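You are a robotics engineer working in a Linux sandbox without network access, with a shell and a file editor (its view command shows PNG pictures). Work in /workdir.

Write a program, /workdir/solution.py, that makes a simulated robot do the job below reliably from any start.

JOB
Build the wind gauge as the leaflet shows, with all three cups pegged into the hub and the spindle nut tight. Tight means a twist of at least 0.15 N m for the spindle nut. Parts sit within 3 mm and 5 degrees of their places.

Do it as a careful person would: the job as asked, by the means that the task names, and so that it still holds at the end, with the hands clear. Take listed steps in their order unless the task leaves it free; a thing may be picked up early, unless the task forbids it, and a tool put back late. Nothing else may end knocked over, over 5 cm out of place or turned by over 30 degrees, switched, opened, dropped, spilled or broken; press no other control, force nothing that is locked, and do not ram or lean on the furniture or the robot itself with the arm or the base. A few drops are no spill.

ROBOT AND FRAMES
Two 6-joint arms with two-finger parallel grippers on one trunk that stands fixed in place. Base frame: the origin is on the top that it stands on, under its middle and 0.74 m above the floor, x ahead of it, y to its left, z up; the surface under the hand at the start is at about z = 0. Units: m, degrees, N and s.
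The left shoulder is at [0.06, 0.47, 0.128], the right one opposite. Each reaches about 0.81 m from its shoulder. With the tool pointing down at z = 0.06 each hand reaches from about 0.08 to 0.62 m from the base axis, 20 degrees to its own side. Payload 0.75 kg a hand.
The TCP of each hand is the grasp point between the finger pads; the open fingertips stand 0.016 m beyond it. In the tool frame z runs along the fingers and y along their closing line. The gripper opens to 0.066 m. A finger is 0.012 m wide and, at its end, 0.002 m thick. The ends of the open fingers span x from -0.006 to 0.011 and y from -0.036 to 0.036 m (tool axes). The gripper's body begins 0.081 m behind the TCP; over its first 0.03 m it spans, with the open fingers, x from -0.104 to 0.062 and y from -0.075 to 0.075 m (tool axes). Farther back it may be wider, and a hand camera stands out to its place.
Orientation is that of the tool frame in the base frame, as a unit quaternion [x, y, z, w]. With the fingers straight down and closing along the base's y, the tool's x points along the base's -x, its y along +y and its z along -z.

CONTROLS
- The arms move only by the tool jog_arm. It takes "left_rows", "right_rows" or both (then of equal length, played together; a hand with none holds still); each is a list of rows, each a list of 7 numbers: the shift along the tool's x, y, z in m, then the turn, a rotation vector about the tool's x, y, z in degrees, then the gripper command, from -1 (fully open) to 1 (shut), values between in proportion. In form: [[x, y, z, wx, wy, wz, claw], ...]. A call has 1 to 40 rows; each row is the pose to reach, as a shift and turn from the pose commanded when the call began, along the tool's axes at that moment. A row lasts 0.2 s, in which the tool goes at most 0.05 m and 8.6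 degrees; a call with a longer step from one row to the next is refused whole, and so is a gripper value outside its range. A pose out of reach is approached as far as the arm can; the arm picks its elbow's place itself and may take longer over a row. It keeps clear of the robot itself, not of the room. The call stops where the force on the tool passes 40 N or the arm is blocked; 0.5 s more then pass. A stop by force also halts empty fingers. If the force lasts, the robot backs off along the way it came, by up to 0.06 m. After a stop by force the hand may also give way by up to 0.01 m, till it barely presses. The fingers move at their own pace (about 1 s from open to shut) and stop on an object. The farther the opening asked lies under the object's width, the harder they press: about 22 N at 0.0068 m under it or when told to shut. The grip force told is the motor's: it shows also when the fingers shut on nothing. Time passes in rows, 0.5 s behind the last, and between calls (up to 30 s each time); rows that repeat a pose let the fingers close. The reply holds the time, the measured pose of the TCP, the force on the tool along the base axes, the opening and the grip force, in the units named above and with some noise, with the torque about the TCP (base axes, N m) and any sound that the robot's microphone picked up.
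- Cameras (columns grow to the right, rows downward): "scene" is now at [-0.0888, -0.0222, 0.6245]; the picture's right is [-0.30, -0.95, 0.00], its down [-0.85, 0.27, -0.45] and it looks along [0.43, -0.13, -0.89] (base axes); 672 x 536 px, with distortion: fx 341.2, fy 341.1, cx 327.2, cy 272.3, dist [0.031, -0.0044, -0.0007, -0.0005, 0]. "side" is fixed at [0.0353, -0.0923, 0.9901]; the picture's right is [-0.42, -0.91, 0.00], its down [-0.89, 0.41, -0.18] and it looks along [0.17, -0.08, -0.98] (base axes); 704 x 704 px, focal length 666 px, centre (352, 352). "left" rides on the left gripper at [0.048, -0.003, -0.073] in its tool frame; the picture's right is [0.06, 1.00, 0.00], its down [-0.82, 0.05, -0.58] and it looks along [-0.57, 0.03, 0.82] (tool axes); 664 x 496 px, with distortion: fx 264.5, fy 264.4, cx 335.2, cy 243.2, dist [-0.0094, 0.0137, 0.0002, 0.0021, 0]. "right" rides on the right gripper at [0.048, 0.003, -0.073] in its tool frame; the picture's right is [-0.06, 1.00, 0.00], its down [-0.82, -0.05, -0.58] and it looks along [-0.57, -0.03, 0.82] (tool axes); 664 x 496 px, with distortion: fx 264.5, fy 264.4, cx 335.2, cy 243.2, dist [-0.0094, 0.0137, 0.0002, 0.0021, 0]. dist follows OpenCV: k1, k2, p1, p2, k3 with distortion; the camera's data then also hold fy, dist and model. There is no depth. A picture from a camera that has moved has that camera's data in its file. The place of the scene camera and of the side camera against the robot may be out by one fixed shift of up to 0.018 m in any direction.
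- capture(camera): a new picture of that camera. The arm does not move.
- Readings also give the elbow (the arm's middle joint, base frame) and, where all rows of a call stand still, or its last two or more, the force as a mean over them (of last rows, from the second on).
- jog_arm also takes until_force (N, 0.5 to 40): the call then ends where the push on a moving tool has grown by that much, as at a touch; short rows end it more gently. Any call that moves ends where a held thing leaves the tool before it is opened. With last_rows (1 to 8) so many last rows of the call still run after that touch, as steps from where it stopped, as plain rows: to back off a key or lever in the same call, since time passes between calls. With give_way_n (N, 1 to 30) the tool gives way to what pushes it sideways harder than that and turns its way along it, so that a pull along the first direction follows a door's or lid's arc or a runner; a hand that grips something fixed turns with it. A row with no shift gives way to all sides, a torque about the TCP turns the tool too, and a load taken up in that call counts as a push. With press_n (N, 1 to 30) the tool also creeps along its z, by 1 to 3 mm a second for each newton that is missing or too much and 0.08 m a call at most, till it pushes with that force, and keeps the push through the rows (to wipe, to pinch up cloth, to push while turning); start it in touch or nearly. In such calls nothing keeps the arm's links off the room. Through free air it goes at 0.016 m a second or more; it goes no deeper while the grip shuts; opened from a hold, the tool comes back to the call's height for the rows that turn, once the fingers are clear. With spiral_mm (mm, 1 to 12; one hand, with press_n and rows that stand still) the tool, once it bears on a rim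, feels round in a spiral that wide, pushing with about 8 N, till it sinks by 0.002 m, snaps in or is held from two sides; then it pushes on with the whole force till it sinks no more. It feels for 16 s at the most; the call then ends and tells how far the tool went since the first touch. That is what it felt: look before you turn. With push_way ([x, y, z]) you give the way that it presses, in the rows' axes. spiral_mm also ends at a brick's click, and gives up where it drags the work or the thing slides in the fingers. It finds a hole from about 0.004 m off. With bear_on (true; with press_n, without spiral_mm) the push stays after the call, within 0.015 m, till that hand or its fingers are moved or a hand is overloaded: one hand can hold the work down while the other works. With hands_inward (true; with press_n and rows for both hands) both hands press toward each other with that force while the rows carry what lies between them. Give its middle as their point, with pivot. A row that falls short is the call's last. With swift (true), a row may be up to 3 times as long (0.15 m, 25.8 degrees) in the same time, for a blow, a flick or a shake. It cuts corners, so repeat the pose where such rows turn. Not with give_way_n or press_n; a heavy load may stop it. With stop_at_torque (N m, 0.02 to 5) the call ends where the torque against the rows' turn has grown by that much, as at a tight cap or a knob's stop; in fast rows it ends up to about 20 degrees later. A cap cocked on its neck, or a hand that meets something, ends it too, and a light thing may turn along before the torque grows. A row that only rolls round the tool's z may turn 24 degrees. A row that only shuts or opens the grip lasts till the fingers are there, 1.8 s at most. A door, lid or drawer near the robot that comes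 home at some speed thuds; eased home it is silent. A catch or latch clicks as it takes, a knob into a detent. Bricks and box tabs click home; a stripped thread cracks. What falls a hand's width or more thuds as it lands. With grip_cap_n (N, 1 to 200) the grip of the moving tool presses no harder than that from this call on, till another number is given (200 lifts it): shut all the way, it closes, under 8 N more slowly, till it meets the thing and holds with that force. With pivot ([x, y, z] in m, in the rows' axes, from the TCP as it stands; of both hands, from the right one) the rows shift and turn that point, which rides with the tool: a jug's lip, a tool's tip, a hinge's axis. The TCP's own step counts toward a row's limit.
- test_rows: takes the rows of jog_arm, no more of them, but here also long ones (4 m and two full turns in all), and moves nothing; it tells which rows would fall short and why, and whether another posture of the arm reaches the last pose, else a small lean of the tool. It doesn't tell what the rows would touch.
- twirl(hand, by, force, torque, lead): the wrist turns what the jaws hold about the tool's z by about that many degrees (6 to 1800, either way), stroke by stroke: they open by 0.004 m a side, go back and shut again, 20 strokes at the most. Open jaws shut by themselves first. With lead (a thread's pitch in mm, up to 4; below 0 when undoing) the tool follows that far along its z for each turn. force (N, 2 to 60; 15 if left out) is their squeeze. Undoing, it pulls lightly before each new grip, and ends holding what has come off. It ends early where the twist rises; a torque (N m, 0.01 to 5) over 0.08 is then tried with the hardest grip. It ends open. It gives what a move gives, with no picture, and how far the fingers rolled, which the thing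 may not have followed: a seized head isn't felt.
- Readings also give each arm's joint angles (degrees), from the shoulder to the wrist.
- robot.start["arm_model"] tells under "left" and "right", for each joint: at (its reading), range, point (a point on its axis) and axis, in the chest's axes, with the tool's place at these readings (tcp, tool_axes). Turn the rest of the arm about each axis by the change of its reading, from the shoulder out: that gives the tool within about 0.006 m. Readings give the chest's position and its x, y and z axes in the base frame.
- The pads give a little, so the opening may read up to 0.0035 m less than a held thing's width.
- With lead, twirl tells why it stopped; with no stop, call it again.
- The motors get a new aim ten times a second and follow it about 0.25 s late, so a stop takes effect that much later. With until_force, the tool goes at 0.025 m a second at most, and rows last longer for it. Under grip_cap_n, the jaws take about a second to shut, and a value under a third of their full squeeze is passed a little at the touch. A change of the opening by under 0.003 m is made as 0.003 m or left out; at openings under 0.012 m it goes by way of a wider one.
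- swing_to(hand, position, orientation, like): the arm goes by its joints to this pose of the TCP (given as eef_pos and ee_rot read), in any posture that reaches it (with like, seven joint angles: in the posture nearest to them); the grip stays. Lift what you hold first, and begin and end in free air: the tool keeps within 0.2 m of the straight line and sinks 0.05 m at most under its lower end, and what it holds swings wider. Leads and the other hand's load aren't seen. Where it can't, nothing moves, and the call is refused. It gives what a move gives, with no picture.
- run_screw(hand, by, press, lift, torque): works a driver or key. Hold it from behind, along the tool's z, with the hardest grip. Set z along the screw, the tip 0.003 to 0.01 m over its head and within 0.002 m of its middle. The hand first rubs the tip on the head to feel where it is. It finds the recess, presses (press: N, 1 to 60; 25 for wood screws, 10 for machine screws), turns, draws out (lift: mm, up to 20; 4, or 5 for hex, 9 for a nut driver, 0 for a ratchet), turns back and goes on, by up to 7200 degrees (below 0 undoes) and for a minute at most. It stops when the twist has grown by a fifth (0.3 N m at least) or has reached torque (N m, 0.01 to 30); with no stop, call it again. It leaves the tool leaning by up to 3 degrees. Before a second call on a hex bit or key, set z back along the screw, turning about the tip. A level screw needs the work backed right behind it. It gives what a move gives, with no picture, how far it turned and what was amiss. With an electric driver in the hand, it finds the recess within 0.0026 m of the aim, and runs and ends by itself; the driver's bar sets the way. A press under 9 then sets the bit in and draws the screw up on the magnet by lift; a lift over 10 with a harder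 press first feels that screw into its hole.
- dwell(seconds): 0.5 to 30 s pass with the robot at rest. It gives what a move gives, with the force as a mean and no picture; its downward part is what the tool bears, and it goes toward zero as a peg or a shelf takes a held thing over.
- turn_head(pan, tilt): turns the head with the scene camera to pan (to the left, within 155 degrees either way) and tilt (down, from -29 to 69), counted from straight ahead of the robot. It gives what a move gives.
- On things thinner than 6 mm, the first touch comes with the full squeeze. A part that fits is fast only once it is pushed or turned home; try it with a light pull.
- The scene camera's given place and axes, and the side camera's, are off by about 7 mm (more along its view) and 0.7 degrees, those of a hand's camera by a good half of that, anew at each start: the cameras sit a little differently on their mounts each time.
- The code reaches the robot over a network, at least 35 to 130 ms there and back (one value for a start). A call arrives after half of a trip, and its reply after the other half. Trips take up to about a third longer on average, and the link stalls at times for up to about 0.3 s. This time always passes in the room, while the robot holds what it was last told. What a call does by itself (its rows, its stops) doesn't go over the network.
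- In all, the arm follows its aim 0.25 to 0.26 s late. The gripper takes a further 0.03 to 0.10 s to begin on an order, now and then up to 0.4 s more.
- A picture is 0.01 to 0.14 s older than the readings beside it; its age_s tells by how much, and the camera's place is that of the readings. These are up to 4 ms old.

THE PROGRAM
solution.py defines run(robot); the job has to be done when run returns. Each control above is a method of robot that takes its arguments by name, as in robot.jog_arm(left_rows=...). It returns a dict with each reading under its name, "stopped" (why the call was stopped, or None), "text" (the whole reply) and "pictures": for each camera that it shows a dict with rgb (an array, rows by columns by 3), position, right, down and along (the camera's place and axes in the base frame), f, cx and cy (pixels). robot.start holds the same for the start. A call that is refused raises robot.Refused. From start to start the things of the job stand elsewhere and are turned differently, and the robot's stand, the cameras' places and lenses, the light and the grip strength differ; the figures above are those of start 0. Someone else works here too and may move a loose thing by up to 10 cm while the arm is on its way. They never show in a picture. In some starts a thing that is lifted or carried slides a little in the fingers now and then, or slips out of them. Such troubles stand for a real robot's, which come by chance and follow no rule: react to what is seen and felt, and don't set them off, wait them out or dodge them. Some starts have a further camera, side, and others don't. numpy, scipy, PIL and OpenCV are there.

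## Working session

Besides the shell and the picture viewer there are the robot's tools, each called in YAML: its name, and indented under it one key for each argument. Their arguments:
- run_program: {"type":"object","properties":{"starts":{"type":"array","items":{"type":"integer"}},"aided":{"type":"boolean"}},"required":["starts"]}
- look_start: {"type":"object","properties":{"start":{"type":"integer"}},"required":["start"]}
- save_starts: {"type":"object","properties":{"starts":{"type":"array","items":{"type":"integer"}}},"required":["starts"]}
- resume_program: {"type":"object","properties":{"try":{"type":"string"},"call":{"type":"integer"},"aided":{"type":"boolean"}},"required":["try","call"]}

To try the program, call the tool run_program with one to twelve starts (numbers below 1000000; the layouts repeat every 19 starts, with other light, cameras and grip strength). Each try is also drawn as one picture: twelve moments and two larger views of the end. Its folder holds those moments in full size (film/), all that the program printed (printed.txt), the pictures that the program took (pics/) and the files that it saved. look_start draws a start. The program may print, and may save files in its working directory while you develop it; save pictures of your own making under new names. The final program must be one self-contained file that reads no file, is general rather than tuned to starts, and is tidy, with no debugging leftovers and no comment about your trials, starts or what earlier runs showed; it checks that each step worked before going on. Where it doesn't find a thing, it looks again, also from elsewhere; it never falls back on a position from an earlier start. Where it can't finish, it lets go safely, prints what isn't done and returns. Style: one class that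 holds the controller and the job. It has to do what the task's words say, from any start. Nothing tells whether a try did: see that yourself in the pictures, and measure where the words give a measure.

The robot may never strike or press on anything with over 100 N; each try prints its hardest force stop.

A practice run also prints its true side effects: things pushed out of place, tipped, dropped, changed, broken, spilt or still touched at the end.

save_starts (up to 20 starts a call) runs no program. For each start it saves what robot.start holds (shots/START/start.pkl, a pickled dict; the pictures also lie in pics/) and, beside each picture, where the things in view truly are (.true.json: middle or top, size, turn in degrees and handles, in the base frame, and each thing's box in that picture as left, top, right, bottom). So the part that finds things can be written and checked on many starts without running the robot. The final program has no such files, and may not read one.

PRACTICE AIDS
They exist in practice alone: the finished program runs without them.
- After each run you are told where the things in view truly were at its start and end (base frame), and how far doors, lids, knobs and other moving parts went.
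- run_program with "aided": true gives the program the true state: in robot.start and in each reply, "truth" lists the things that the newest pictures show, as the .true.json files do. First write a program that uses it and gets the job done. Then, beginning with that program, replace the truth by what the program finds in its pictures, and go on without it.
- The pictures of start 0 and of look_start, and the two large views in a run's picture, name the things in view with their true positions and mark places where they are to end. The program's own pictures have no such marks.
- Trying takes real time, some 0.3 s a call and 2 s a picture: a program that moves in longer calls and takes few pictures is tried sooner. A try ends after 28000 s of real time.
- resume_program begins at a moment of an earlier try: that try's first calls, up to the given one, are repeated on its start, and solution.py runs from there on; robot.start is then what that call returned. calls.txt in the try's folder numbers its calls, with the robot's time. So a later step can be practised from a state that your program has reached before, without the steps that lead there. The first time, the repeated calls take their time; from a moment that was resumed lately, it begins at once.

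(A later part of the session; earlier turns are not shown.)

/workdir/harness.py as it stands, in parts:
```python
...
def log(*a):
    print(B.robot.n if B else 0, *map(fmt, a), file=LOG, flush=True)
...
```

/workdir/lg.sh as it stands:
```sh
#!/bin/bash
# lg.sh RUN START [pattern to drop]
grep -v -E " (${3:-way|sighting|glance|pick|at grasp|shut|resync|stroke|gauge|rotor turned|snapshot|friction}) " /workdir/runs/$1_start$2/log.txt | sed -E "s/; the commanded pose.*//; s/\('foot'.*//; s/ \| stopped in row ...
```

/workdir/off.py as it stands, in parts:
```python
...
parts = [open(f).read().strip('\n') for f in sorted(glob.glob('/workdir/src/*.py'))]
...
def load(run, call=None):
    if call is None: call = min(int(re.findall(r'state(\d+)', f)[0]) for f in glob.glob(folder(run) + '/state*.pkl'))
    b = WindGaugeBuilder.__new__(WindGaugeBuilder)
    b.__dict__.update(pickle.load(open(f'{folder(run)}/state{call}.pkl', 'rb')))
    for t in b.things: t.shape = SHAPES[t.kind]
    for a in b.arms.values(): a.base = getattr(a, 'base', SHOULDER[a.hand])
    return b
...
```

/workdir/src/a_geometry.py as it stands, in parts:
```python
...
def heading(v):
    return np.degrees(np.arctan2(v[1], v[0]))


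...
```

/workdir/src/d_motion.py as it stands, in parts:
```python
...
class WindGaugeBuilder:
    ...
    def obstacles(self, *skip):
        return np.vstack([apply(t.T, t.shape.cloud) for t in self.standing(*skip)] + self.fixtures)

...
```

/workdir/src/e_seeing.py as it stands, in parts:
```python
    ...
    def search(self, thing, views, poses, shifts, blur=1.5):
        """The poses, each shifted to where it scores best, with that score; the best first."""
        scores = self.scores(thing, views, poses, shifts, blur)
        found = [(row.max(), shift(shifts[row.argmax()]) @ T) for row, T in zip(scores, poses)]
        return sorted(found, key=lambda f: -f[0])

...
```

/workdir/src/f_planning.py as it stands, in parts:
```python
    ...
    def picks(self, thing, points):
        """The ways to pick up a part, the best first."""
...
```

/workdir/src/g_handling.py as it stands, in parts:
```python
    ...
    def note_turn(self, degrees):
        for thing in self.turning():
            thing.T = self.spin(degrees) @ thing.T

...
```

```bash
cd /workdir && W=170 ./lg.sh 039 570009 | awk '$1>440' | head -120
```

```text
441 eased [-0.2  1.1 -0.8  0.4 -0.2  0.1] [1.40 1.00 -0.20]
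441 lowered cap -0.80
442 opened [ 0.1 -0.1 -0. ]
443 left [ 0.1 -1.  -1.2 -0.2  0.1 -0. ]
449 cup seen 0.81 0.54
449 cup seen 0.61 0.45
449 cup seen 0.64 0.49
449 confirm cap at [ 329.3 -101.4  131.2] tilt 0 share 0.92 0.39 [-0.2  0.4 -0.2  0.  -0.1  0. ]
469 cup seen 0.70 0.49
469 cup seen 0.61 0.44
469 cup seen 0.59 0.41
469 SETBACK no hand can get at the nut
476 cup seen 0.70 0.48
476 cup seen 0.61 0.45
476 cup seen 0.59 0.43
476 askew 0.05 0.07
476 confirm nut at [ 328.9 -101.2  149.8] tilt 0 share 0.05 0.02 [ 0.  -0.1 -1.2  0.1 -0.   0. ]
505 inspect nut at [ 148.3 -432.4    7.6] tilt 45 share 0.25 0.34
513 inspect nut at [ 12.7 374.   10.6] tilt 88 share 0.33 0.30
521 inspect nut at [430.8 177.6  11.8] tilt 96 share 0.30 0.23
525 SETBACK no hand can get a view there
543 TEXT jog_arm right hand out of reach, approached as far as the arm can: row 6 (row 6: the arm would meet the robot's body; short by 0.005 m and 4.0 degrees)
551 cup seen 0.71 0.51
551 cup seen 0.65 0.47
551 cup seen 0.61 0.43
551 askew 0.04 0.09
551 confirm nut at [ 329.1 -102.   149.7] tilt 0 share 0.04 0.00 [ 0.  -0.  -1.3  0.   0.1 -0. ]
569 inspect nut at [464.1 -87.    5.8] tilt 0 share 0.95 0.70
587 cup seen 0.66 0.49
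587 cup seen 0.51 0.36
587 cup seen 0.63 0.37
587 SETBACK no hand can get at the nut
595 cup seen 0.53 0.35
595 cup seen 0.70 0.52
595 cup seen 0.73 0.48
595 askew 0.12 0.12
595 confirm nut at [ 329.2 -102.8  147.5] tilt 0 share 0.12 0.01 [-0.1 -0.1 -3.5  0.  -0.3  0. ]
605 inspect nut at [464.2 -86.7   5.2] tilt 0 share 0.87 0.71
627 cup seen 0.62 0.41
627 cup seen 0.58 0.41
627 cup seen 0.63 0.45
627 SETBACK no hand can get at the nut
634 cup seen 0.65 0.44
634 cup seen 0.65 0.49
634 cup seen 0.78 0.55
634 askew 0.07 0.09
634 confirm nut at [ 329.1 -102.2  151.3] tilt 0 share 0.07 0.01 [ 0.1 -0.1  0.3  0.2  0.2 -0. ]
644 inspect nut at [465.1 -86.9   7.6] tilt 0 share 0.90 0.65
667 cup seen 0.58 0.43
667 cup seen 0.80 0.58
667 cup seen 0.61 0.44
667 SETBACK no hand can get at the nut
675 cup seen 0.57 0.40
675 cup seen 0.71 0.51
675 cup seen 0.62 0.42
675 askew 0.07 0.12
675 confirm nut at [ 329.1 -102.   147.3] tilt 0 share 0.07 0.01 [-0.  -0.  -3.7 -0.   0.1  0. ]
684 inspect nut at [433.8 180.7  27.1] tilt 91 share 0.28 0.26
690 inspect nut at [253.8 176.3  11.5] tilt 93 share 0.16 0.17
709 inspect nut at [ 141.7 -433.4    6. ] tilt 178 share 0.20 0.22
717 inspect nut at [433.  184.7  26.8] tilt 45 share 0.23 0.25
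749 inspect nut at [464.  -86.6   5.5] tilt 0 share 0.95 0.70
770 cup seen 0.72 0.54
770 cup seen 0.72 0.52
770 cup seen 0.65 0.44
770 SETBACK no hand can get at the nut
781 cup seen 0.55 0.40
781 cup seen 0.80 0.54
781 cup seen 0.68 0.45
781 askew 0.08 0.11
781 confirm nut at [ 329.6 -101.8  147.2] tilt 0 share 0.08 0.01 [ 0.  -0.  -3.8  0.1  0.2 -0. ]
790 inspect nut at [337.  186.8  28.3] tilt 90 share 0.25 0.16
796 inspect nut at [420.3 169.5  27.8] tilt 88 share 0.22 0.26
813 inspect nut at [ 147.6 -430.5    9.6] tilt 92 share 0.22 0.29
821 inspect nut at [ 12.2 375.    9.5] tilt 90 share 0.28 0.30
829 inspect nut at [434.1 183.3  24.7] tilt 43 share 0.27 0.24
842 inspect nut at [258.3 186.6  22.2] tilt 93 share 0.28 0.24
863 inspect nut at [463.9 -87.5   5.4] tilt 0 share 0.95 0.74
863 plan nut left 16.39 16.93 [ -46.6   40.4   68.4  -30.1   39.1 -132.4] [ 0.2 -0.6 -0.8]
880 load nut at [461.  -89.4  35.2] tilt 10 share 0.56 [ -2.    0.3  -0.2  -0.  -10.1   0. ]
887 load nut at [291.9 -93.6 180.1] tilt 1 share 0.70 [-0.1  0.2 -0.1  0.   0.8  0. ]
897 over [319.6 -99.8 171.2]
898 blocked 13.33 8.00
899 TEXT jog_arm the left tool went since the first touch: [-0.0018, 0.0034, -0.0074]
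899 felt [-1.1  0.7 -0.9 -2.4 -2.5 -0.1]
900 eased [-1.1  0.7 -0.8 -2.4 -2.5 -0.1] [-0.70 4.20 -2.50]
900 lowered nut -0.78
901 opened [ 0.7 -0.5 -0.1]
902 left [ 1.   2.2  2.4 -0.1 -0.4 -0.3]
913 cup seen 0.57 0.44
913 cup seen 0.60 0.46
913 cup seen 0.68 0.47
913 confirm nut at [ 329.3 -101.3  151.3] tilt 1 share 0.86 0.59 [ 0.1 -0.3  0.3  0.7 -0.2  0. ]
987 TEXT jog_arm stopped in row 18 (right hand): the torque grew by the amount asked
1009 twist [ 326.8 -100.3  157.8] [0.17 0.15 0.24 0.21 0.18 0.16 0.09 0.09 0.03 0.10 0.27 0.23]
1019 cup seen 0.73 0.56
1019 cup seen 0.64 0.47
1019 cup seen 0.56 0.38
1019 confirm nut at [ 329.7 -101.5  144.6] tilt 1 share 0.92 0.77 [ 0.2 -0.3 -6.4 -0.8  0.7  0. ]
```

```bash
cd /workdir && ls runs/039_start570009 | grep state; grep -n -E "^(44[0-9]|45[0-9]|46[0-9]) " runs/039_start570009/log.txt | cut -c1-160 | tail -22; sed -n '/inspect nut/p' runs/039_start570009/log.txt | head -2; cat > t70.py <<'E'
import off, time
from off import *
off.VERBOSE=False
b=load('039_start570009',449)
for t in b.things: print(t.kind, t.fitted, t.T[:3,3]*1e3, round(heading(t.T[:3,0])))
nut=b.parts('nut',False)[0]
print('picks as is', len(b.picks(nut,b.obstacles(nut))))
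E
python3 t70.py
```

```text
state1019.pkl
state150.pkl
state201.pkl
state294.pkl
state339.pkl
state407.pkl
state449.pkl
state913.pkl
state96.pkl
260:443 left [ 0.1 -1.  -1.2 -0.2  0.1 -0. ]
261:443 way 2 4.60 [22. 25. 70.]
262:446 way 2 15.00 [22. 25. 70.]
263:449 rotor turned 0 1.60
264:449 gauge  share 0.83 [ 0.5 -0.5 -0.5] [ 0.2 -0.  -0.7]
265:449 gauge  share 0.85 [-0.   0.4  0.5] [0.1 0.2 1. ]
266:449 cup seen 0.81 0.54
267:449 cup seen 0.61 0.45
268:449 cup seen 0.64 0.49
269:449 confirm cap at [ 329.3 -101.4  131.2] tilt 0 share 0.92 0.39 [-0.2  0.4 -0.2  0.  -0.1  0. ]
270:449 snapshot [nut] clock 752.80 cpu 99.73
271:449 way 2 2.49 [22. 25. 70.]
272:453 gauge  share 0.98 [ 0.1  1.6 -0.3] [-0.5 -0.1  0. ]
273:461 way 2 2.69 [22. 25. 70.]
274:465 way 3 10.85 [22. 25. 70.]
275:469 rotor turned 3 1.19
276:469 gauge  share 0.88 [-0.8 -0.2 -1.3] [ 0.  -0.6  0.5]
277:469 gauge  share 0.89 [-0.3  0.5 -0. ] [0.1 0.1 1.1]
278:469 cup seen 0.70 0.49
279:469 cup seen 0.61 0.44
280:469 cup seen 0.59 0.41
281:469 SETBACK no hand can get at the nut
90 inspect nut at [ 456.5 -138.9    5.3] tilt 0 share 0.91 0.58
227 inspect nut at [464.2 -86.5   4.8] tilt 0 share 0.91 0.76
foot True [ 329.5 -101.8    0. ] 0
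leaflet False [508.9 -96.5   0. ] 1
bearing True [ 329.5 -101.8   80. ] 0
hub True [ 329.5 -101.8   94.5] -153
nut False [464.2 -86.5  -2.2] 2
cup True [ 313.3 -110.1   98.5] -153
cup True [ 344.8 -111.6   98.5] -33
cup True [330.4 -83.6  98.5] 87
cap True [ 329.5 -101.8  125.5] 0
picks as is 0
```

```bash
cd /workdir && awk '$1>=201 && $1<=260' runs/039_start570009/log.txt | grep -v -E " (way|gauge|rotor turned|resync) " | cut -c1-160 | head -30; grep -h " room " runs/03[1589]_start*/log.txt | cut -d' ' -f2- | sort | awk '{print $2, $3, $4}' | tr '\n' ';' | cut -c1-2500
```

```text
201 confirm hub at [ 329.2 -101.4  108.2] tilt 1 share 0.86 0.62 [ 0.2  0.3 -1.4  0.2 -0.6 -0. ]
201 snapshot [cup cup cup cap nut] clock 352.10 cpu 48.24
201 room cup 0.18 0.55
201 room cup 0.43 0.52
201 room cap 0.00 3.02
201 room nut 1.31 []
204 pick nut at [ 456.5 -138.7    5.4] tilt 0 share 0.79 [ 0.   0.2  0.1 -0.  -0.  -0.1]
208 pick nut at [ 453.5 -139.7    5.4] tilt 0 share 0.00 [-3. -1. -0. -0. -0. -0.]
208 SETBACK the nut is no longer where it was
222 glance nut [465. -85.  12.] 0.71
227 inspect nut at [464.2 -86.5   4.8] tilt 0 share 0.91 0.76
235 shut 19.20
245 plan cup left 1.93 8.20 [-53.2  42.2  52.    6.9  78.7 136.8] [-0.4 -0.9 -0. ]
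248 pick cup at [414.1  29.6   7.8] tilt 90 share 0.91 [-0.1 -0.   0.2 -0.3 -0.4  0.3]
252 pick cup at [414.2  29.3   8.3] tilt 90 share 0.87 [ 0.1 -0.4  0.5 -0.   0.1 -0.1]
257 at grasp [-0.8  0.6 -0.7  0.   0.3 -0.2]
258 shut 6.90
260 load cup at [412.8  30.3  33.5] tilt 90 share 0.82 [ 0.2  0.4 -0.5 -0.5  0.3 -0.1]
cap 0.00 0.00;cap 0.00 0.00;cap 0.00 0.00;cap 0.00 0.00;cap 0.00 0.00;cap 0.00 0.00;cap 0.00 0.00;cap 0.00 0.46;cap 0.00 0.46;cap 0.00 0.70;cap 0.00 0.85;cap 0.00 10.89;cap 0.00 3.02;cap 0.00 3.04;cap 0.00 5.32;cap 0.00 6.33;cap 0.00 6.51;cap 0.01 10.88;cap 0.01 5.06;cap 0.07 [];cap 0.08 [];cap 0.09 10.78;cap 0.18 4.72;cap 0.19 4.79;cap 0.19 4.80;cap 0.32 31.07;cap 0.32 [];cap 0.89 [];cap 1.29 1.29;cap 1.58 1.58;cap 1.61 [];cap 2.13 [];cup 0.05 0.05;cup 0.06 0.06;cup 0.06 0.06;cup 0.09 0.09;cup 0.11 0.11;cup 0.15 [];cup 0.16 [];cup 0.18 0.55;cup 0.19 0.56;cup 0.28 0.28;cup 0.31 0.31;cup 0.31 0.71;cup 0.31 [];cup 0.32 0.34;cup 0.32 0.81;cup 0.32 [];cup 0.33 0.46;cup 0.33 0.70;cup 0.33 0.74;cup 0.34 0.38;cup 0.34 0.46;cup 0.34 0.85;cup 0.34 1.09;cup 0.35 1.09;cup 0.35 1.13;cup 0.36 0.41;cup 0.36 0.41;cup 0.36 0.41;cup 0.36 0.42;cup 0.36 0.99;cup 0.36 1.18;cup 0.37 0.37;cup 0.37 0.42;cup 0.37 0.44;cup 0.38 0.43;cup 0.38 0.43;cup 0.38 1.22;cup 0.38 1.23;cup 0.39 0.44;cup 0.39 0.44;cup 0.39 0.45;cup 0.39 0.46;cup 0.39 0.46;cup 0.39 0.51;cup 0.39 0.77;cup 0.40 0.52;cup 0.40 0.52;cup 0.40 0.53;cup 0.41 0.51;cup 0.41 0.55;cup 0.42 1.30;cup 0.43 0.52;cup 0.43 0.59;cup 0.44 0.58;cup 0.44 0.62;cup 0.45 0.66;cup 0.45 0.73;cup 0.46 0.63;cup 0.48 0.62;cup 0.48 0.74;cup 0.66 0.66;cup 13.40 13.40;cup 2.16 6.82;cup 2.16 [];cup 2.18 [];cup 2.25 6.69;cup 2.78 6.54;cup 3.43 [];cup 3.49 [];cup 3.50 [];cup 5.94 5.94;cup 7.50 7.50;cup 8.20 8.20;cup 8.66 8.66;cup [] [];nut 0.00 0.00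;nut 0.00 0.00;nut 0.00 0.00;nut 0.00 0.00;nut 0.00 0.00;nut 0.00 0.00;nut 0.00 0.00;nut 0.00 0.45;nut 0.00 0.45;nut 0.00 0.47;nut 0.00 1.55;nut 0.00 1.71;nut 0.00 1.78;nut 0.00 1.78;nut 0.00 1.80;nut 0.00 10.86;nut 0.00 11.35;nut 0.00 2.57;nut 0.00 3.64;nut 0.00 3.69;nut 0.00 3.87;nut 0.00 3.94;nut 0.00 8.39;nut 0.00 8.60;nut 0.74 [];nut 0.79 [];nut 0.82 [];nut 1.31 [];nut 1.33 1.33;nut 1.62 1.62;nut 1.79 [];nut 1.81 1.81;nut 3.02 [];
```

```bash
cd /workdir && cat > t70.py <<'E'
import off, time
from off import *
off.VERBOSE=False
b=load('039_start570009',449)
nut=b.parts('nut',False)[0]
for sb in (0,2):
  b.setbacks=sb
  for by in range(0,120,15):
    b.note_turn(by)
    t=time.time(); p=b.picks(nut,b.obstacles(nut))
    print(sb, by, len(p), p and (p[0].arm.hand, round(p[0].cost,1), (nut.T@p[0].grasp.T)[:3,2].round(2).tolist()), round(time.time()-t,1))
    b.note_turn(-by)
E
python3 t70.py
```

```text
0 0 0 [] 1.7
0 15 1 ('left', np.float64(11.3), [0.18, -0.62, -0.77]) 1.6
0 30 1 ('left', np.float64(27.7), [0.22, -0.73, -0.64]) 1.7
0 45 0 [] 1.6
0 60 1 ('right', np.float64(28.5), [0.18, 0.75, -0.64]) 1.6
0 75 0 [] 1.6
0 90 0 [] 1.6
0 105 0 [] 1.6
2 0 0 [] 1.6
2 15 1 ('left', np.float64(11.7), [0.18, -0.62, -0.77]) 1.6
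2 30 1 ('left', np.float64(29.4), [0.22, -0.73, -0.64]) 1.6
2 45 0 [] 1.6
2 60 1 ('right', np.float64(29.9), [0.18, 0.75, -0.64]) 1.6
2 75 0 [] 1.6
2 90 0 [] 1.6
2 105 0 [] 1.7
```

```bash
cd /workdir && for f in runs/03[1589]_start*/log.txt; do echo -n "$(basename $(dirname $f)) "; grep -E " twist " $f | sed -E 's/.*\] \[/[/' | tr '\n' ' ' | cut -c1-170; echo; done | grep -v '^$' | cut -c1-190; grep -E " (stroke|friction) " runs/039_start570009/log.txt | cut -c1-150; tail -30 runs/039_start570009/printed.txt | cut -c1-200
```

```text
031_start20 [0.16 0.17 0.17 0.19 0.27] 
031_start21 [0.16 0.19 0.24 0.25] 
031_start22 [0.15 0.17 0.22 0.23] 
031_start23 [0.18 0.22 0.20 0.16 0.11 0.09 0.10 0.17 0.22 0.34] 
031_start24 [0.21 0.16 0.24 0.28] 
031_start25 [0.11 0.23 0.24] 
031_start26 [0.18 0.24 0.27] 
031_start27 
031_start30 [0.26 0.27] 
031_start33 [0.10 0.17 0.19 0.07 0.19 0.28] 
031_start34 [0.24 0.24] 
031_start35 [-0.00 -0.00 0.16 0.12 0.19 0.21 0.21 0.23 0.27] 
035_start10764 [0.13 0.06 0.00 0.11 0.14 0.14 0.21 0.12 0.22 0.29] 
035_start15558 [0.18 0.16 0.25 0.24] 
035_start19298 [0.15 0.16 0.19 0.21 0.18 0.14 0.12 0.14 0.01 0.14 0.24 0.22] [0.12 0.17 0.29 0.29] 
035_start21858 [0.24 0.22 0.21 0.15 0.12 0.11 0.09 0.06 0.03 0.10 0.18 0.24] [0.21 0.32] 
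035_start33617 [0.20 0.24 0.28] 
035_start40653 [0.20 0.13 0.11 0.06 0.06 0.06 0.14 0.24 0.26] 
035_start60024 [0.19 0.25 0.26] 
035_start70926 [0.19 0.23 0.30] 
035_start74442 [0.20 0.23 0.25] 
035_start76879 [0.09 0.15 0.21 0.16 0.22 0.23 0.14 0.30 0.21] 
035_start78069 [0.17 0.16 0.17 0.09 0.10 0.04 0.01 0.10 0.19 0.24 0.22 0.31] 
035_start89537 [0.08 0.02 0.12 0.19 0.23 0.26] 
038_start106632 [0.16 0.21 0.27] 
038_start114990 [0.17 0.17 0.24 0.26] 
038_start211500 [0.18 0.22 0.25 0.26] 
038_start265195 [0.23 0.26] 
038_start314203 [0.21 0.23 0.20 0.23 0.25] 
038_start384639 [0.17 0.16 0.19 0.24 0.25] 
038_start450535 [0.10 0.13 0.12 0.17 0.19 0.22 0.27] 
038_start71365 [0.18 0.20 0.11 0.07 0.14 0.29 0.32] 
038_start755477 [0.08 0.08 0.06 0.04 0.05 0.06 0.05 0.08 0.05 0.06 0.02 0.06] [0.12 0.05 0.09 0.15 0.20 0.22 0.25 0.25] 
038_start756539 [0.13 0.13 0.22 0.22 0.29] 
038_start834894 [0.14 0.23 0.30] 
038_start917372 [0.22 0.22 0.26] 
039_start133005 [0.31 0.29] 
039_start190001 
039_start228010 [0.22 0.20 0.23 0.28] 
039_start323012 [0.23 0.24 0.23 0.24 0.33] 
039_start380001 [0.08 -0.03 0.06 0.11 0.17 0.22 0.22 0.23 0.23 0.31] 
039_start475007 [0.19 0.18 0.12 0.11 0.12 0.21 0.24 0.32] 
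039_start570009 [0.17 0.15 0.24 0.21 0.18 0.16 0.09 0.09 0.03 0.10 0.27 0.23] 
039_start608013 [0.21 0.21 0.23 0.23 0.23 0.22 0.12 0.15 0.14 0.14 0.27 0.24] 
039_start703014 [0.21 0.28] 
039_start760017 [0.22 0.17 0.21 0.14 0.13 0.06 0.05 0.09 0.17 0.27 0.26] 
039_start836000 [0.15 0.18 0.26 0.20 0.25 0.30] 
039_start95002 [0.11 0.18 0.25 0.27] 
930 friction [0.10 0.12 0.10 0.13 0.11 0.12]
937 stroke [329.1 -99.7 156.6] None 0.14
945 stroke [329.2 -99.4 156.4] None 0.15
951 stroke [329.2 -99.4 156.6] None 0.14
959 stroke [329.4 -99.7 155.8] None 0.15
967 stroke [329.1 -99.3 156.1] None 0.14
974 stroke [329.4 -98.7 157.4] None 0.13
980 stroke [329.3 -99.8 156.1] None 0.13
987 stroke [ 329.5 -100.1  157.2] stopped in row 18 (right hand): the torque grew by the amount asked; the commanded pose is now the measured one -0.2
Setback: the nut is no longer where it was
Setback: no hand can get at the nut
Setback: it found no way there; nothing moved
Setback: no hand can get at the nut
Setback: no hand can get at the nut
Setback: no hand can get at the nut
Setback: no hand can get at the nut
The wind gauge is built and its nut is tight.
```

```bash
cd /workdir && cat runs/039_start703014/printed.txt | cut -c1-150; n=$(grep -n "plan nut" runs/039_start703014/log.txt | head -1 | cut -d: -f1); tail -n +$n runs/039_start703014/log.txt | grep -v -E " (gauge|rotor turned|resync|cup seen|stroke|friction|glance) " | sed -E "s/; the commanded pose.*//; s/ \| stopped in row 2.*//" | cut -c1-150 | head -90
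```

```text
Setback: the hub slipped out of the fingers
Setback: the cup slipped out of the fingers
Setback: the nut does not sit right
Setback: the nut slipped out of the fingers
Setback: there is no clear way for the right arm
The wind gauge is built and its nut is tight.
519 plan nut right 1.43 1.46 [ -15.    -4.   131.7   31.8   71.  -124.2] [ 0.2 -0.  -1. ]
519 way 2 2.00 [22.  25.  58.6]
522 pick nut at [ 298.9 -391.    10.1] tilt 43 share 0.90 [-0.2 -0.5  0.1 -0.  -0.  -0.2]
528 pick nut at [ 299.  -390.9   10.1] tilt 44 share 0.74 [ 0.1  0.1  0.   0.3  0.  -0.2]
532 at grasp [ 0.1  0.1  0.5  0.3  0.3 -0.2]
533 shut 24.60
535 load nut at [ 298.9 -386.2   41.4] tilt 29 share 0.60 [-1.  -0.   4.1  0.  15.  -0. ]
535 way 3 1.98 [22.  25.  23.5]
541 load nut at [354.4 -16.1 180.6] tilt 1 share 0.65 [ 0.1  0.   0.1  0.  -0.6 -0. ]
550 over [332.2 -53.6 176.7]
554 lowered nut 1.36
555 TEXT jog_arm heard: thud
555 opened [-1.  -0.1 -0. ]
556 left [ 0.   0.3  3.1 -0.1  0.1 -0. ]
556 way 2 2.00 [18.9 25.  70. ]
560 way 2 15.00 [22. 25. 70.]
563 askew 0.02 0.06
563 confirm nut at [334.3 -51.2 151.7] tilt 0 share 0.02 0.01 [ 0.   0.1  0.7 -0.4 -0.  -0. ]
563 SETBACK the nut does not sit right
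564 way 2 15.00 [22. 25. 70.]
567 way 2 15.00 [22. 25. 70.]
570 askew 0.05 0.05
570 confirm nut at [334.  -51.1 150.7] tilt 0 share 0.05 0.01 [-0.1  0.  -0.3 -0.1 -0.1 -0. ]
570 way 2 15.00 [22. 25. 70.]
573 way 3 15.00 [22. 25. 70.]
577 way 5 -1.34 [20.3 25.  70. ]
583 inspect nut at [ 300.3 -141.2    5.8] tilt 0 share 0.96 0.78
583 plan nut right 19.61 20.23 [ 82.7   4.4 135.7 -75.3  46.9 125.9] [ 0.7  0.2 -0.6]
583 way 4 -3.07 [20.6 25.  38.4]
587 pick nut at [ 299.  -141.4    6.2] tilt 0 share 0.91 [-1.4 -0.2  0.4 -0.   0.   0.2]
593 pick nut at [ 298.6 -141.4    6.3] tilt 0 share 0.90 [-0.3 -0.1  0.2 -0.   0.   0.3]
599 at grasp [ 0.9  0.8  4.3  0.4 -0.3  0.1]
600 shut 24.60
601 TEXT jog_arm stopped in row 6 (right hand): the held thing left the tool
601 SETBACK the nut slipped out of the fingers
602 way 2 10.35 [22. 25. 70.]
607 way 2 6.20 [22. 25. 70.]
610 askew 0.09 0.11
610 confirm nut at [334.2 -51.2 146.7] tilt 0 share 0.09 0.02 [-0.1  0.  -4.3 -0.1 -0.1 -0. ]
610 way 2 10.99 [22. 25. 70.]
613 way 3 2.00 [20. 25. 70.]
617 way 4 2.00 [22.  25.  43.9]
622 inspect nut at [ 296.  -145.2    6.5] tilt 0 share 0.95 0.74
622 plan nut right 11.54 12.18 [ 79.6   6.3 123.6 -51.7  52.9 110.5] [ 0.6  0.  -0.8]
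622 way 5 2.00 [22.  25.  40.3]
627 pick nut at [ 295.1 -145.2    6.5] tilt 0 share 0.96 [-0.9  0.  -0.   0.   0.  -0. ]
630 pick nut at [ 295.1 -144.7    6.5] tilt 0 share 0.92 [-0.   0.5  0.  -0.   0.  -0.3]
635 at grasp [-0.   1.   0.5  0.1 -0.2  0.2]
636 shut 25.00
638 load nut at [ 295.5 -144.4   37.6] tilt 0 share 0.82 [-0.   0.3  0.   0.1  0.2 -0.1]
638 way 3 -23.33 [22.  25.  28.6]
638 SETBACK there is no clear way for the right arm
639 way 2 2.00 [ 2.7 25.  59.5]
641 load nut at [ 172.3 -179.8   70.2] tilt 0 share 0.82 [ 0.   0.1  0.  -0.1  0.2  0.1]
645 opened [ 0.3 -0.2 -0. ]
646 left [-1.3 -0.2  0.9 -0.2 -0.2  0.5]
646 way 3 2.00 [22.  25.  41.4]
651 way 2 2.00 [22.  25.  61.2]
654 inspect nut at [ 170.9 -181.2    6.1] tilt 0 share 0.95 0.77
654 way 2 0.75 [22.  25.  61.9]
657 way 2 11.38 [22. 25. 70.]
660 plan nut right 0.03 0.12 [ 68.7  -2.3 120.3   0.   62.   35.5] [ 0.  0. -1.]
660 way 2 2.49 [22. 25. 70.]
663 pick nut at [ 170.9 -180.7    6.1] tilt 0 share 0.89 [-0.1  0.4  0.   0.   0.   0.2]
671 pick nut at [ 170.6 -180.7    6.2] tilt 0 share 0.81 [-0.3  0.   0.1 -0.  -0.   0.1]
676 at grasp [ 0.3  0.  -0.2 -0.1 -0.1  0.1]
677 shut 24.60
679 load nut at [ 170.9 -181.1   36.1] tilt 0 share 0.78 [-0.1  0.2  0.1  0.  -0.1 -0. ]
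679 way 3 1.69 [22. 25. 27.]
682 load nut at [295.  -62.2 178.2] tilt 1 share 0.74 [-0.1  0.2  0.2 -0.   0.5 -0. ]
687 over [331.6 -51.6 174.5]
691 lowered nut 0.22
692 opened [-0.3 -0.3  0.3]
693 left [-0.6  0.2  2.2  0.3  0.1  0.1]
693 way 2 2.00 [16.2 25.  70. ]
698 way 2 15.00 [22. 25. 70.]
701 confirm nut at [334.3 -51.1 151.1] tilt 1 share 0.97 0.79 [-0.   0.   0.2 -0.5  0.4  0. ]
701 snapshot [] clock 1146.40 cpu 160.35
701 way 2 2.00 [16.5 25.  70. ]
720 shut 24.60
728 shut 24.20
736 shut 25.00
742 shut 24.60
750 shut 24.60
758 shut 25.00
766 shut 24.20
774 shut 24.60
776 TEXT jog_arm stopped in row 17 (right hand): the torque grew by the amount asked
786 shut 24.20
788 twist [333.  -51.  158.2] [0.21 0.28]
```

```bash
cd /workdir && cat > t71.py <<'E'
import cv2, numpy as np, sys
d='runs/039_start703014/'
ims=[cv2.imread(d+f)[380:900,400:960] for f in ['o0528_pick0.jpg','o0535_load0.jpg','o0541_load0.jpg','o0682_load0.jpg']]
cv2.imwrite('v/a.png',np.vstack([np.hstack(ims[:2]),np.hstack(ims[2:])]))
E
python3 t71.py; grep -h " load nut" runs/03[1589]_start*/log.txt | awk '{for(i=1;i<=NF;i++) if($i=="share") printf "%s ", $(i+1)}'
```

```text
0.80 0.79 0.71 0.74 0.61 0.64 0.76 0.72 0.72 0.81 0.35 0.38 0.47 0.43 0.72 0.70 0.44 0.37 0.61 0.70 0.80 0.80 0.78 0.75 0.81 0.61 0.75 0.78 0.71 0.59 0.78 0.63 0.77 0.78 0.42 0.50 0.82 0.87 0.75 0.80 0.75 0.78 0.70 0.75 0.76 0.68 0.51 0.57 0.76 0.84 0.75 0.74 0.69 0.72 0.70 0.68 0.39 0.39 0.73 0.72 0.71 0.74 0.73 0.74 0.77 0.73 0.71 0.63 0.72 0.68 0.75 0.80 0.48 0.62 0.69 0.49 0.74 0.74 0.76 0.78 0.74 0.80 0.65 0.68 0.57 0.60 0.74 0.72 0.70 0.64 0.64 0.72 0.67 0.59 0.68 0.75 0.70 0.74 0.56 0.70 0.74 0.65 0.70 0.60 0.65 0.82 0.82 0.78 0.74 0.51 0.84 0.56 0.52 0.40 0.44 
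```

View /workdir/v/a.png

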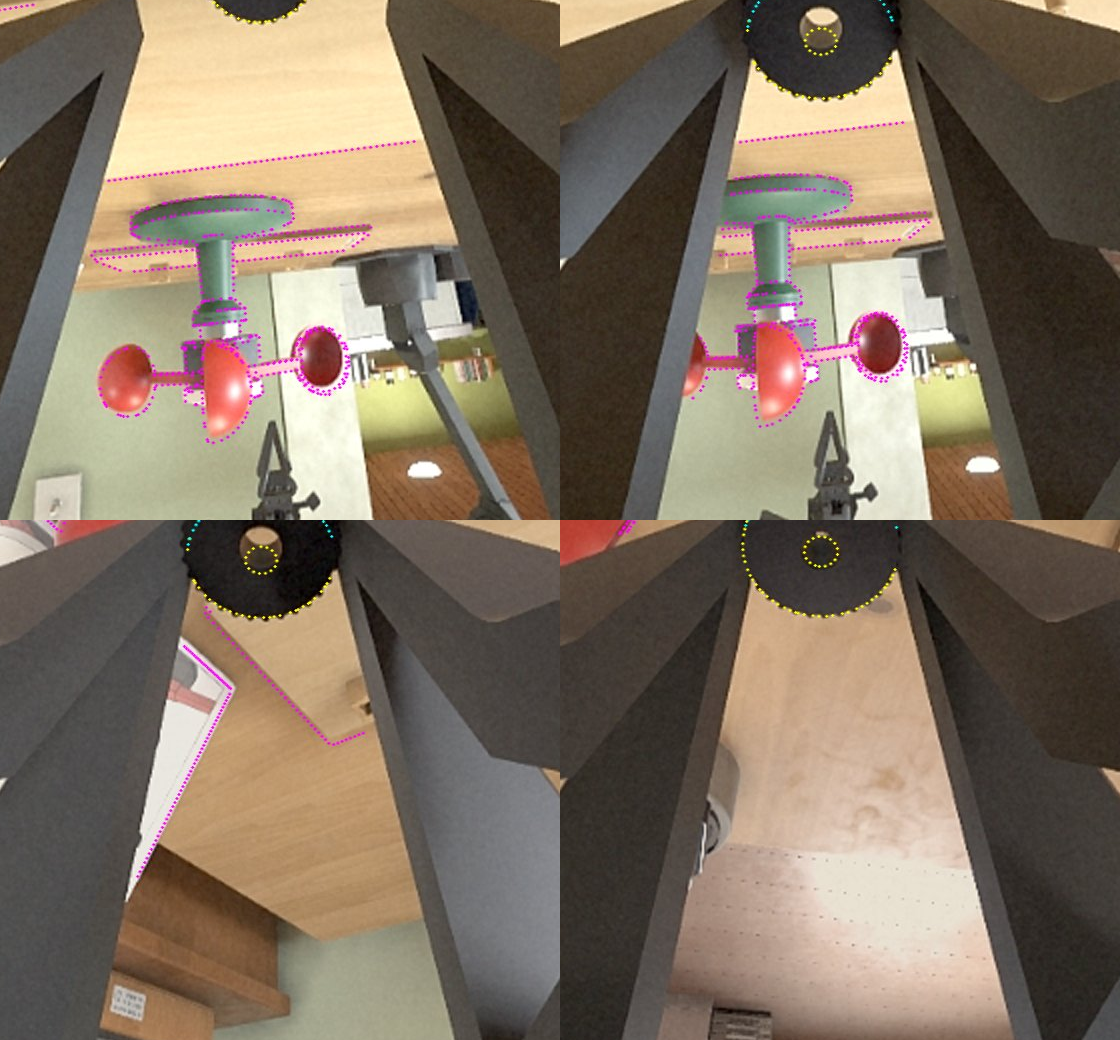

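```bash
cd /workdir && cat src/c_vision.py | sed -n 1,189p
```

```text
# ---------------------------------------------------------------- pictures


def soft(x, at, width):
    return 1 / (1 + np.exp(np.clip((at - x) / width, -30, 30)))


def likeness(rgb, colour):
    """From 0 to 1: how much each pixel looks like the colour."""
    r, g, b = np.moveaxis(np.log(np.maximum(rgb, 0) + 6), -1, 0)
    top, redness = rgb.max(-1), r - g - 0.55 * (g - b)
    if colour == 'red':
        return soft(redness, 0.3, 0.04)
    if colour == 'green':
        return soft(-redness, 0.09, 0.03)
    neutral = soft(redness, -0.15, 0.03) * soft(-redness, -0.3, 0.04)
    warmth = r - b + np.clip((top - 160) / 400, 0, 0.1)  # bright wood looks paler
    if colour == 'wood':
        return neutral * soft(warmth, 0.46, 0.04) * soft(top, 60, 8)
    if colour in ('white', 'steel'):
        return neutral * soft(-warmth, -0.44, 0.04) * soft(top, 85, 8) + (colour == 'steel') * soft(redness, 0.2, 0.04)
    glare = soft(b - r, 0, 0.025) * soft(-top, -190, 10)  # on black, it is a cool grey
    return neutral * np.maximum(soft(40 * np.clip(b - r, -0.8, 0) - top, -88, 8), glare)


def camera_pose(picture):
    axes = np.column_stack([picture['right'], picture['down'], picture['along']])
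    return pose(Rotation.from_matrix(axes).as_matrix(), picture['position'])


def make_view(picture):
    """A picture with its lens and place; its colours are balanced on the wooden table."""
    rgb = picture['rgb'].astype(np.float32)
    r, g, b = np.moveaxis(np.log(rgb + 6), -1, 0)
    wood = (r - g > 0.12) & (r - g < 0.5) & (g - b > 0.25) & (g - b < 0.7) & (rgb[..., 1] > 70)
    if wood.mean() > 0.03:
        rgb = rgb * (np.float32([168, 124, 80]) / np.median(rgb[wood], axis=0))
    fx, fy = picture['f'], picture.get('fy', picture['f'])
    K = np.array([[fx, 0, picture['cx'] - 0.5], [0, fy, picture['cy'] - 0.5], [0, 0, 1]])
    dist = np.array(picture.get('dist', np.zeros(5)), float)
    return Record(rgb=rgb, T=camera_pose(picture), K=K, dist=dist, blockers=[], maps={})


def project(view, P):
    """Pixels of points in the camera's frame."""
    z = np.maximum(P[..., 2], 1e-4)
    x, y = P[..., 0] / z, P[..., 1] / z
    k1, k2, p1, p2, k3 = view.dist
    r2 = np.minimum(x * x + y * y, 3.0)
    k = 1 + r2 * (k1 + r2 * (k2 + r2 * k3))
    return np.stack([view.K[0, 0] * (x * k + 2 * p1 * x * y + p2 * (r2 + 2 * x * x)) + view.K[0, 2],
                     view.K[1, 1] * (y * k + p1 * (r2 + 2 * y * y) + 2 * p2 * x * y) + view.K[1, 2]], -1)


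def sample(image, uv):
    uv = np.clip(uv, -5, 5000).astype(np.float32)
    return cv2.remap(image, uv[..., 0], uv[..., 1], cv2.INTER_LINEAR, borderMode=cv2.BORDER_REPLICATE)


def outline(view, shape, T, blockers=(), spacing=3.0):
    """Points on the edges that a camera sees of a shape at T, behind blockers; all poses in the camera's frame."""
    eye = inv(T)[:3, 3]
    A, B = shape.V[shape.E[:, 0]], shape.V[shape.E[:, 1]]
    painted = np.all(shape.N[:, 0] == shape.N[:, 1], 1) & (shape.colours != '')
    facing = np.einsum('ijk,ik->ij', shape.N, unit(eye - A)) > 0.3 * painted[:, None]
    rim = facing[:, 0] != facing[:, 1]
    e = np.flatnonzero((rim | shape.sharp & facing[:, 0]) & (apply(T, A)[:, 2] > 0.01) & (apply(T, B)[:, 2] > 0.01))
    length = np.minimum(norm(project(view, apply(T, A[e])) - project(view, apply(T, B[e]))), 900)
    ends = np.cumsum(length)
    s = np.arange(spacing / 2, ends[-1] if len(e) else 0, spacing)
    i = np.searchsorted(ends, s)
    t, e = 1 - (ends[i] - s) / length[i], e[i]
    P = A[e] + t[:, None] * (B[e] - A[e])
    uv = project(view, apply(T, P))
    whole = ~hits(shape, eye, P, -1e-4) & (np.minimum(t, 1 - t) * length[i] > 1.5 * (length[i] > 12))
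    ok = whole & (uv > 4).all(1) & (uv < np.array(view.rgb.shape[1::-1]) - 5).all(1)
    for other, place in blockers:
        M = inv(place) @ T
        ok &= ~hits(other, apply(M, eye), apply(M, P - 1.2 * MM * unit(P - eye)), 0.8 * MM)
    e, P, uv = e[ok], P[ok], uv[ok]
    side = unit(np.cross(B[e] - A[e], P - eye))
    side *= np.where(np.sum(side * shape.N[e].sum(1), 1) * rim[e] < 0, -1, 1)[:, None]
    n = unit(project(view, apply(T, P + 1e-5 * unit(B[e] - A[e]))) - uv)[:, ::-1] * [1, -1]
    n *= np.sign(np.sum(n * (project(view, apply(T, P + 1e-5 * side)) - uv), 1))[:, None]
    outer = rim[e] & ~hits(shape, eye, P + 2 * side * norm(P - eye)[:, None] / view.K[0, 0], upto=9.0)
    return Record(P=P, uv=uv, n=n, outer=outer | painted[e], colours=shape.colours[e],
                  shown=ok.sum() / max(whole.sum(), 1))


def find_edges(view, line, reach):
    """How far along its normal each point of an outline finds an edge, and how clear that edge is."""
    s = np.arange(-reach - 3, reach + 3.1, 0.5)
    at = line.uv[:, None] + s[:, None] * line.n[:, None]
    c = np.mean([sample(view.rgb, at + k * line.n[:, None, ::-1] * [1, -1]) for k in (-1, 0, 1)], axis=0)
    root = 20 * np.sqrt(c + 4)
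    step = sum(norm(np.roll(root, k, 1) - np.roll(root, -k, 1)) for k in (1, 2)) / 2
    fits = np.full(step.shape, 0.5)
    for colour in set(line.colours[line.outer]) - {'any', 'steel'}:
        m = line.outer & (line.colours == colour)
        like = likeness(c[m], colour)
        fits[m] = np.roll(like, 4, 1) * (1 - 0.8 * np.roll(like, -4, 1))
    peak = (step >= np.roll(step, 1, 1)) & (step > np.roll(step, -1, 1)) & (np.abs(s) <= reach) & (step > 5)
    clear = fits * peak * step / (step + 25)
    best = np.argmax(clear * np.exp(-0.7 * (s / reach) ** 2), 1).clip(1, len(s) - 2)
    rows = np.arange(len(best))
    a, b, d = step[rows, best - 1], step[rows, best], step[rows, best + 1]
    return s[best] + 0.25 * np.clip((d - a) / np.maximum(2 * b - a - d, 1e-6), -1, 1), clear[rows, best]


def fit_edges(terms, spread, reaches, slack=0.0):
    """Fits numbers x, which spread so much about zero, till outlines lie on edges.

    A term is (view, shape, pose in the camera's frame as a function of x, blockers). Blur may swell each outline a
    little, and each view may be out by about slack pixels. Gives x and the share of the outlines that found an edge.
    """
    n, views = len(spread), np.unique([id(term[0]) for term in terms])
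    prior = np.diag(1 / np.square(np.r_[spread, [0.15] * len(terms), [slack + 0.001] * 2 * len(views)]))
    x, found = np.zeros(len(prior)), []
    for reach in reaches:
        rows, found = [], []
        for (view, shape, place, blockers), own in zip(terms, np.eye(len(terms))):
            line = outline(view, shape, place(x[:n]), blockers)
            if line.outer.sum() >= 8:
                nudged = [project(view, apply(place(x[:n] + 1e-6 * e), line.P)) for e in np.eye(n)]
                J = [np.sum((uv - line.uv) * line.n, 1) / 1e-6 for uv in nudged]
                flaws = np.column_stack([np.outer(line.outer, own), np.kron(views == id(view), line.n)])
                line.uv += (flaws @ x[n:])[:, None] * line.n
                off, clear = find_edges(view, line, reach)
                rows.append((np.column_stack([*J, flaws]), off, clear * (line.outer | (reach < 2.6))))
                found.extend((short_of(1, (off / 1.45) ** 2) * (clear > 0.12))[line.outer])
        if not rows:
            break
        J, off, clear = map(np.concatenate, zip(*rows))
        step = 0 * x
        for k in range(1, 6):
            w = clear / (1 + ((off - J @ step) / max(0.5, reach * 0.6 ** k)) ** 2) ** 2 / max(1, reach / 2) ** 2
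            step = np.linalg.solve(prior + J.T @ (J * w[:, None]), J.T @ (w * off) - prior @ x)
        x = x + step
    return x[:n], sum(found) / max(len(found), 20)


def colour_map(view, colour, blur):
    if (colour, blur) not in view.maps:
        view.maps[colour, blur] = cv2.GaussianBlur(likeness(view.rgb, colour).astype(np.float32), (0, 0), blur)
    return view.maps[colour, blur]


def contrasts(view, shape, T, shifts, blockers=(), blur=1.5):
    """For each shift of a shape at T (camera's frame): how much more of its colours is in its outline than around."""
    line, total = outline(view, shape, T, blockers), np.zeros(len(shifts))
    use = np.flatnonzero(line.outer & (line.colours != 'any'))
    use = use[::1 + len(use) // 70]
    for colour in set(line.colours[use]):
        own, like = use[line.colours[use] == colour], colour_map(view, colour, blur)
        uv, depth = project(view, apply(T, line.P[own]) + shifts[:, None]), (blur + 0.7) * line.n[own]
        total += np.sum(sample(like, uv - depth) - sample(like, uv + depth), 1)
    return total * line.shown / max(len(use), 12)


STILL = np.zeros((1, 3))  # no shift
CELL = 2.5 * MM
TABLE = np.dstack(np.meshgrid(np.arange(-0.08, 0.66, CELL), np.arange(-0.76, 0.5, CELL)))


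def from_above(view, colour, z):
    """A map of the table: how much the view shows the colour at height z."""
    P = apply(inv(view.T), np.dstack([TABLE, np.full(TABLE.shape[:2], z)]))
    uv = project(view, P)
    seen = (P[..., 2] > 0.4 * norm(P)) & (uv > 0).all(-1) & (uv < view.rgb.shape[1::-1]).all(-1)
    return sample(likeness(view.rgb, colour).astype(np.float32), uv) * seen


def ring_mean(image, inner, outer):
    steps = span(outer, CELL)
    r = np.hypot(steps[:, None], steps)
    kernel = (r >= inner) & (r <= outer)
    return cv2.filter2D(image, -1, kernel / kernel.sum())


def spots(view, colour, radius, z=0.012):
    """The places, likeliest first, where a view shows a patch of this colour and size on wood or on the foot."""
    ground = from_above(view, 'wood', z) + from_above(view, 'green', z)
    around = ring_mean(ground, 1.3 * radius + 5 * MM, 1.6 * radius + 11 * MM)
    score = ring_mean(from_above(view, colour, z), 0, radius) * around ** 3
    peaks = (score == cv2.dilate(score, np.ones((15, 15)))) & (score > 0.05)
    peaks[[0, 1, -2, -1]] = peaks[:, [0, 1, -2, -1]] = False
    return [np.r_[xy, z] for xy in TABLE[peaks][np.argsort(-score[peaks])]]
```

```bash
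cd /workdir && cat > t72.py <<'E'
import glob,re,numpy as np
for f in sorted(glob.glob('runs/0[23][0-9]_start*/log.txt')):
    L=open(f).read().split('\n')
    for i,l in enumerate(L):
        m=re.match(r'(\d+) load (\w+) .*share ([\d.]+) \[(.*)\]$',l)
        if m and m[2]!='cup':
            x=np.array(m[4].split(),float)
            if len(x)==6 and (np.abs(x[3:]).max()>4 or np.abs(x[:3]).max()>2.5) and float(m[3])>0.5:
                nxt=[re.sub(r' +',' ',k)[:46] for k in L[i+1:i+22] if re.search(r'thud|SETBACK|felt|lowered',k)][:3]
                e=re.search(r'err (\[.*?\] t\S+)',l)
                print(f[5:-8],m[1],m[2],m[3],x.round(0).tolist(), e and e[1], nxt)
E
python3 t72.py | cut -c1-260
```

```text
023_start0 170 hub 0.82 [1.0, -0.0, 7.0, 0.0, 4.0, -1.0] [-4.4 -1.2 -1.3] t1 ['189 felt [-2.6 -1.1 -2.7 1.7 -1. 0.9]', '189 lowered hub -2.75']
023_start5 409 cap 0.99 [1.0, 0.0, 1.0, -1.0, 5.0, -0.0] [-5.4  2.3  0.4] t0 ['431 felt [-0.1 -0. -1.7 -1.4 -0.6 -0. ]', '431 lowered cap -1.70']
024_start0 167 bearing 0.89 [0.0, -0.0, 2.0, -0.0, 6.0, -0.0] [-5.5  0.3 -3.2] t0 []
026_start15 573 nut 0.71 [1.0, -0.0, 3.0, -0.0, 9.0, -0.0] [-1.5  2.4 -2.5] t1 ['583 felt [ 1.1 0. -3. 2. -0.1 3.6]', '583 lowered nut -2.96']
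026_start3 163 hub 0.83 [-6.0, -0.0, 2.0, 0.0, 6.0, 0.0] [ 6.1 -1.8 -0.2] t10 ['181 felt [-0.1 0.4 -0.6 1.7 -1.1 -0.4]', '181 lowered hub -0.57']
027_start12 156 hub 0.79 [-3.0, -0.0, 2.0, 0.0, 5.0, -1.0] [ 2.6  0.6 -3. ] t4 ['182 lowered hub 1.08']
027_start12 241 nut 0.65 [0.0, 0.0, 3.0, -0.0, 20.0, 0.0] [ 4.2  0.5 -4.3] t0 ['287 lowered cup 0.54']
027_start12 503 cap 0.77 [-1.0, 0.0, 0.0, -0.0, -5.0, -0.0] [ 2.8 -1.7 -3.2] t1 ['527 lowered cap -1.12', '545 SETBACK the nut is no longer where it was']
027_start12 507 cap 0.89 [-0.0, 0.0, -1.0, 0.0, 5.0, 0.0] [ 3.3  0.7 -0. ] t5 ['527 lowered cap -1.12', '545 SETBACK the nut is no longer where it was']
027_start5 331 hub 0.87 [-2.0, 0.0, 2.0, 0.0, 6.0, 1.0] [ 2.9  1.  -2.7] t4 ['357 lowered hub 1.12']
027_start9 227 nut 0.73 [0.0, 0.0, 7.0, 0.0, 2.0, -0.0] [-7.9 -0.9 -0.4] t0 []
027_start9 536 nut 0.56 [2.0, 0.0, 5.0, -0.0, -14.0, 0.0] [-6.  -0.2 -1.8] t90 ['550 SETBACK the nut had to be put down for a b', '574 SETBACK the nut slipped out of the fingers']
034_start13 673 cap 0.91 [0.0, 0.0, 4.0, -0.0, -1.0, 0.0] [-2.6  1.   1.1] t2 ['688 lowered cap -1.01']
038_start106632 106 bearing 0.78 [0.0, -0.0, 6.0, 0.0, -0.0, -0.0] None ['133 lowered bearing 0.03', '150 SETBACK the hub is no longer where it was']
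038_start114990 130 bearing 0.85 [-1.0, -0.0, -0.0, 0.0, -4.0, -0.0] None ['147 felt [-0.9 0.4 0.1 1.2 -0.2 0.4]', '149 lowered bearing -0.07']
038_start384639 421 nut 0.68 [1.0, -0.0, 3.0, -0.0, 8.0, -0.0] None ['435 felt [-0.8 -0.4 -1.6 0.6 -0.4 0.3]', '436 lowered nut -1.62']
038_start756539 415 nut 0.74 [1.0, -0.0, -1.0, -0.0, 5.0, 0.0] None ['430 felt [ 1.4 1. -0.9 2. -1.4 -0.1]', '431 lowered nut -0.79']
039_start475007 130 bearing 0.70 [-2.0, -0.0, 5.0, 0.0, -2.0, -0.0] None ['147 felt [-0.8 -2.4 8.2 1.1 -1. 0.9]', '150 lowered bearing 0.73']
039_start570009 167 hub 0.73 [-1.0, 0.0, 4.0, -0.0, -1.0, -0.0] None ['191 felt [-0. 1.5 -3.8 -0.7 -0.5 -1.4]', '192 lowered hub -3.42']
039_start570009 880 nut 0.56 [-2.0, 0.0, -0.0, -0.0, -10.0, 0.0] None ['899 felt [-1.1 0.7 -0.9 -2.4 -2.5 -0.1]', '900 lowered nut -0.78']
039_start608013 500 nut 0.65 [-2.0, 0.0, 5.0, 0.0, -14.0, 0.0] None ['514 felt [ 1.2 0.1 -1.1 -0.1 0.2 -0.4]', '515 lowered nut -1.03']
039_start703014 535 nut 0.60 [-1.0, -0.0, 4.0, 0.0, 15.0, -0.0] None ['554 lowered nut 1.36', '555 TEXT jog_arm heard: thud', '563 SETBACK the nut does not sit right']
039_start95002 100 bearing 0.84 [1.0, -0.0, 5.0, 0.0, 1.0, -0.0] None ['116 felt [ 0.5 -1.2 0.4 0.7 -0.6 1.2]', '118 lowered bearing 0.52']
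039_start95002 143 hub 0.55 [-2.0, -0.0, 6.0, 0.0, -6.0, -0.0] None ['164 felt [-1.6 -1.3 21.5 1.5 -0.8 -0.2]', '167 felt [ 0.9 0.1 12.8 -0.4 -0.6 1.3]', '171 lowered hub 5.62']
```

```bash
cd /workdir && cat > t73.py <<'E'
import glob,re,numpy as np,cv2
ims=[]
for f in sorted(glob.glob('runs/03[89]_start*/log.txt')):
    for l in open(f):
        m=re.match(r'(\d+) load nut .*share ([\d.]+) \[(.*)\]$',l.strip())
        if m:
            im=cv2.imread(f[:-7]+f'o{int(m[1]):04d}_load0.jpg')[280:520,540:780].copy()
            cv2.putText(im,f'{f[14:-8]} {m[1]} {m[2]}',(4,232),0,0.55,(0,0,255),2); ims.append(im)
print(len(ims))
ims=ims[1::2][:30]
while len(ims)%6: ims.append(0*ims[0])
cv2.imwrite('v/a.png',np.vstack([np.hstack(ims[i:i+6]) for i in range(0,len(ims),6)]))
E
python3 t73.py
```

```text
59
```

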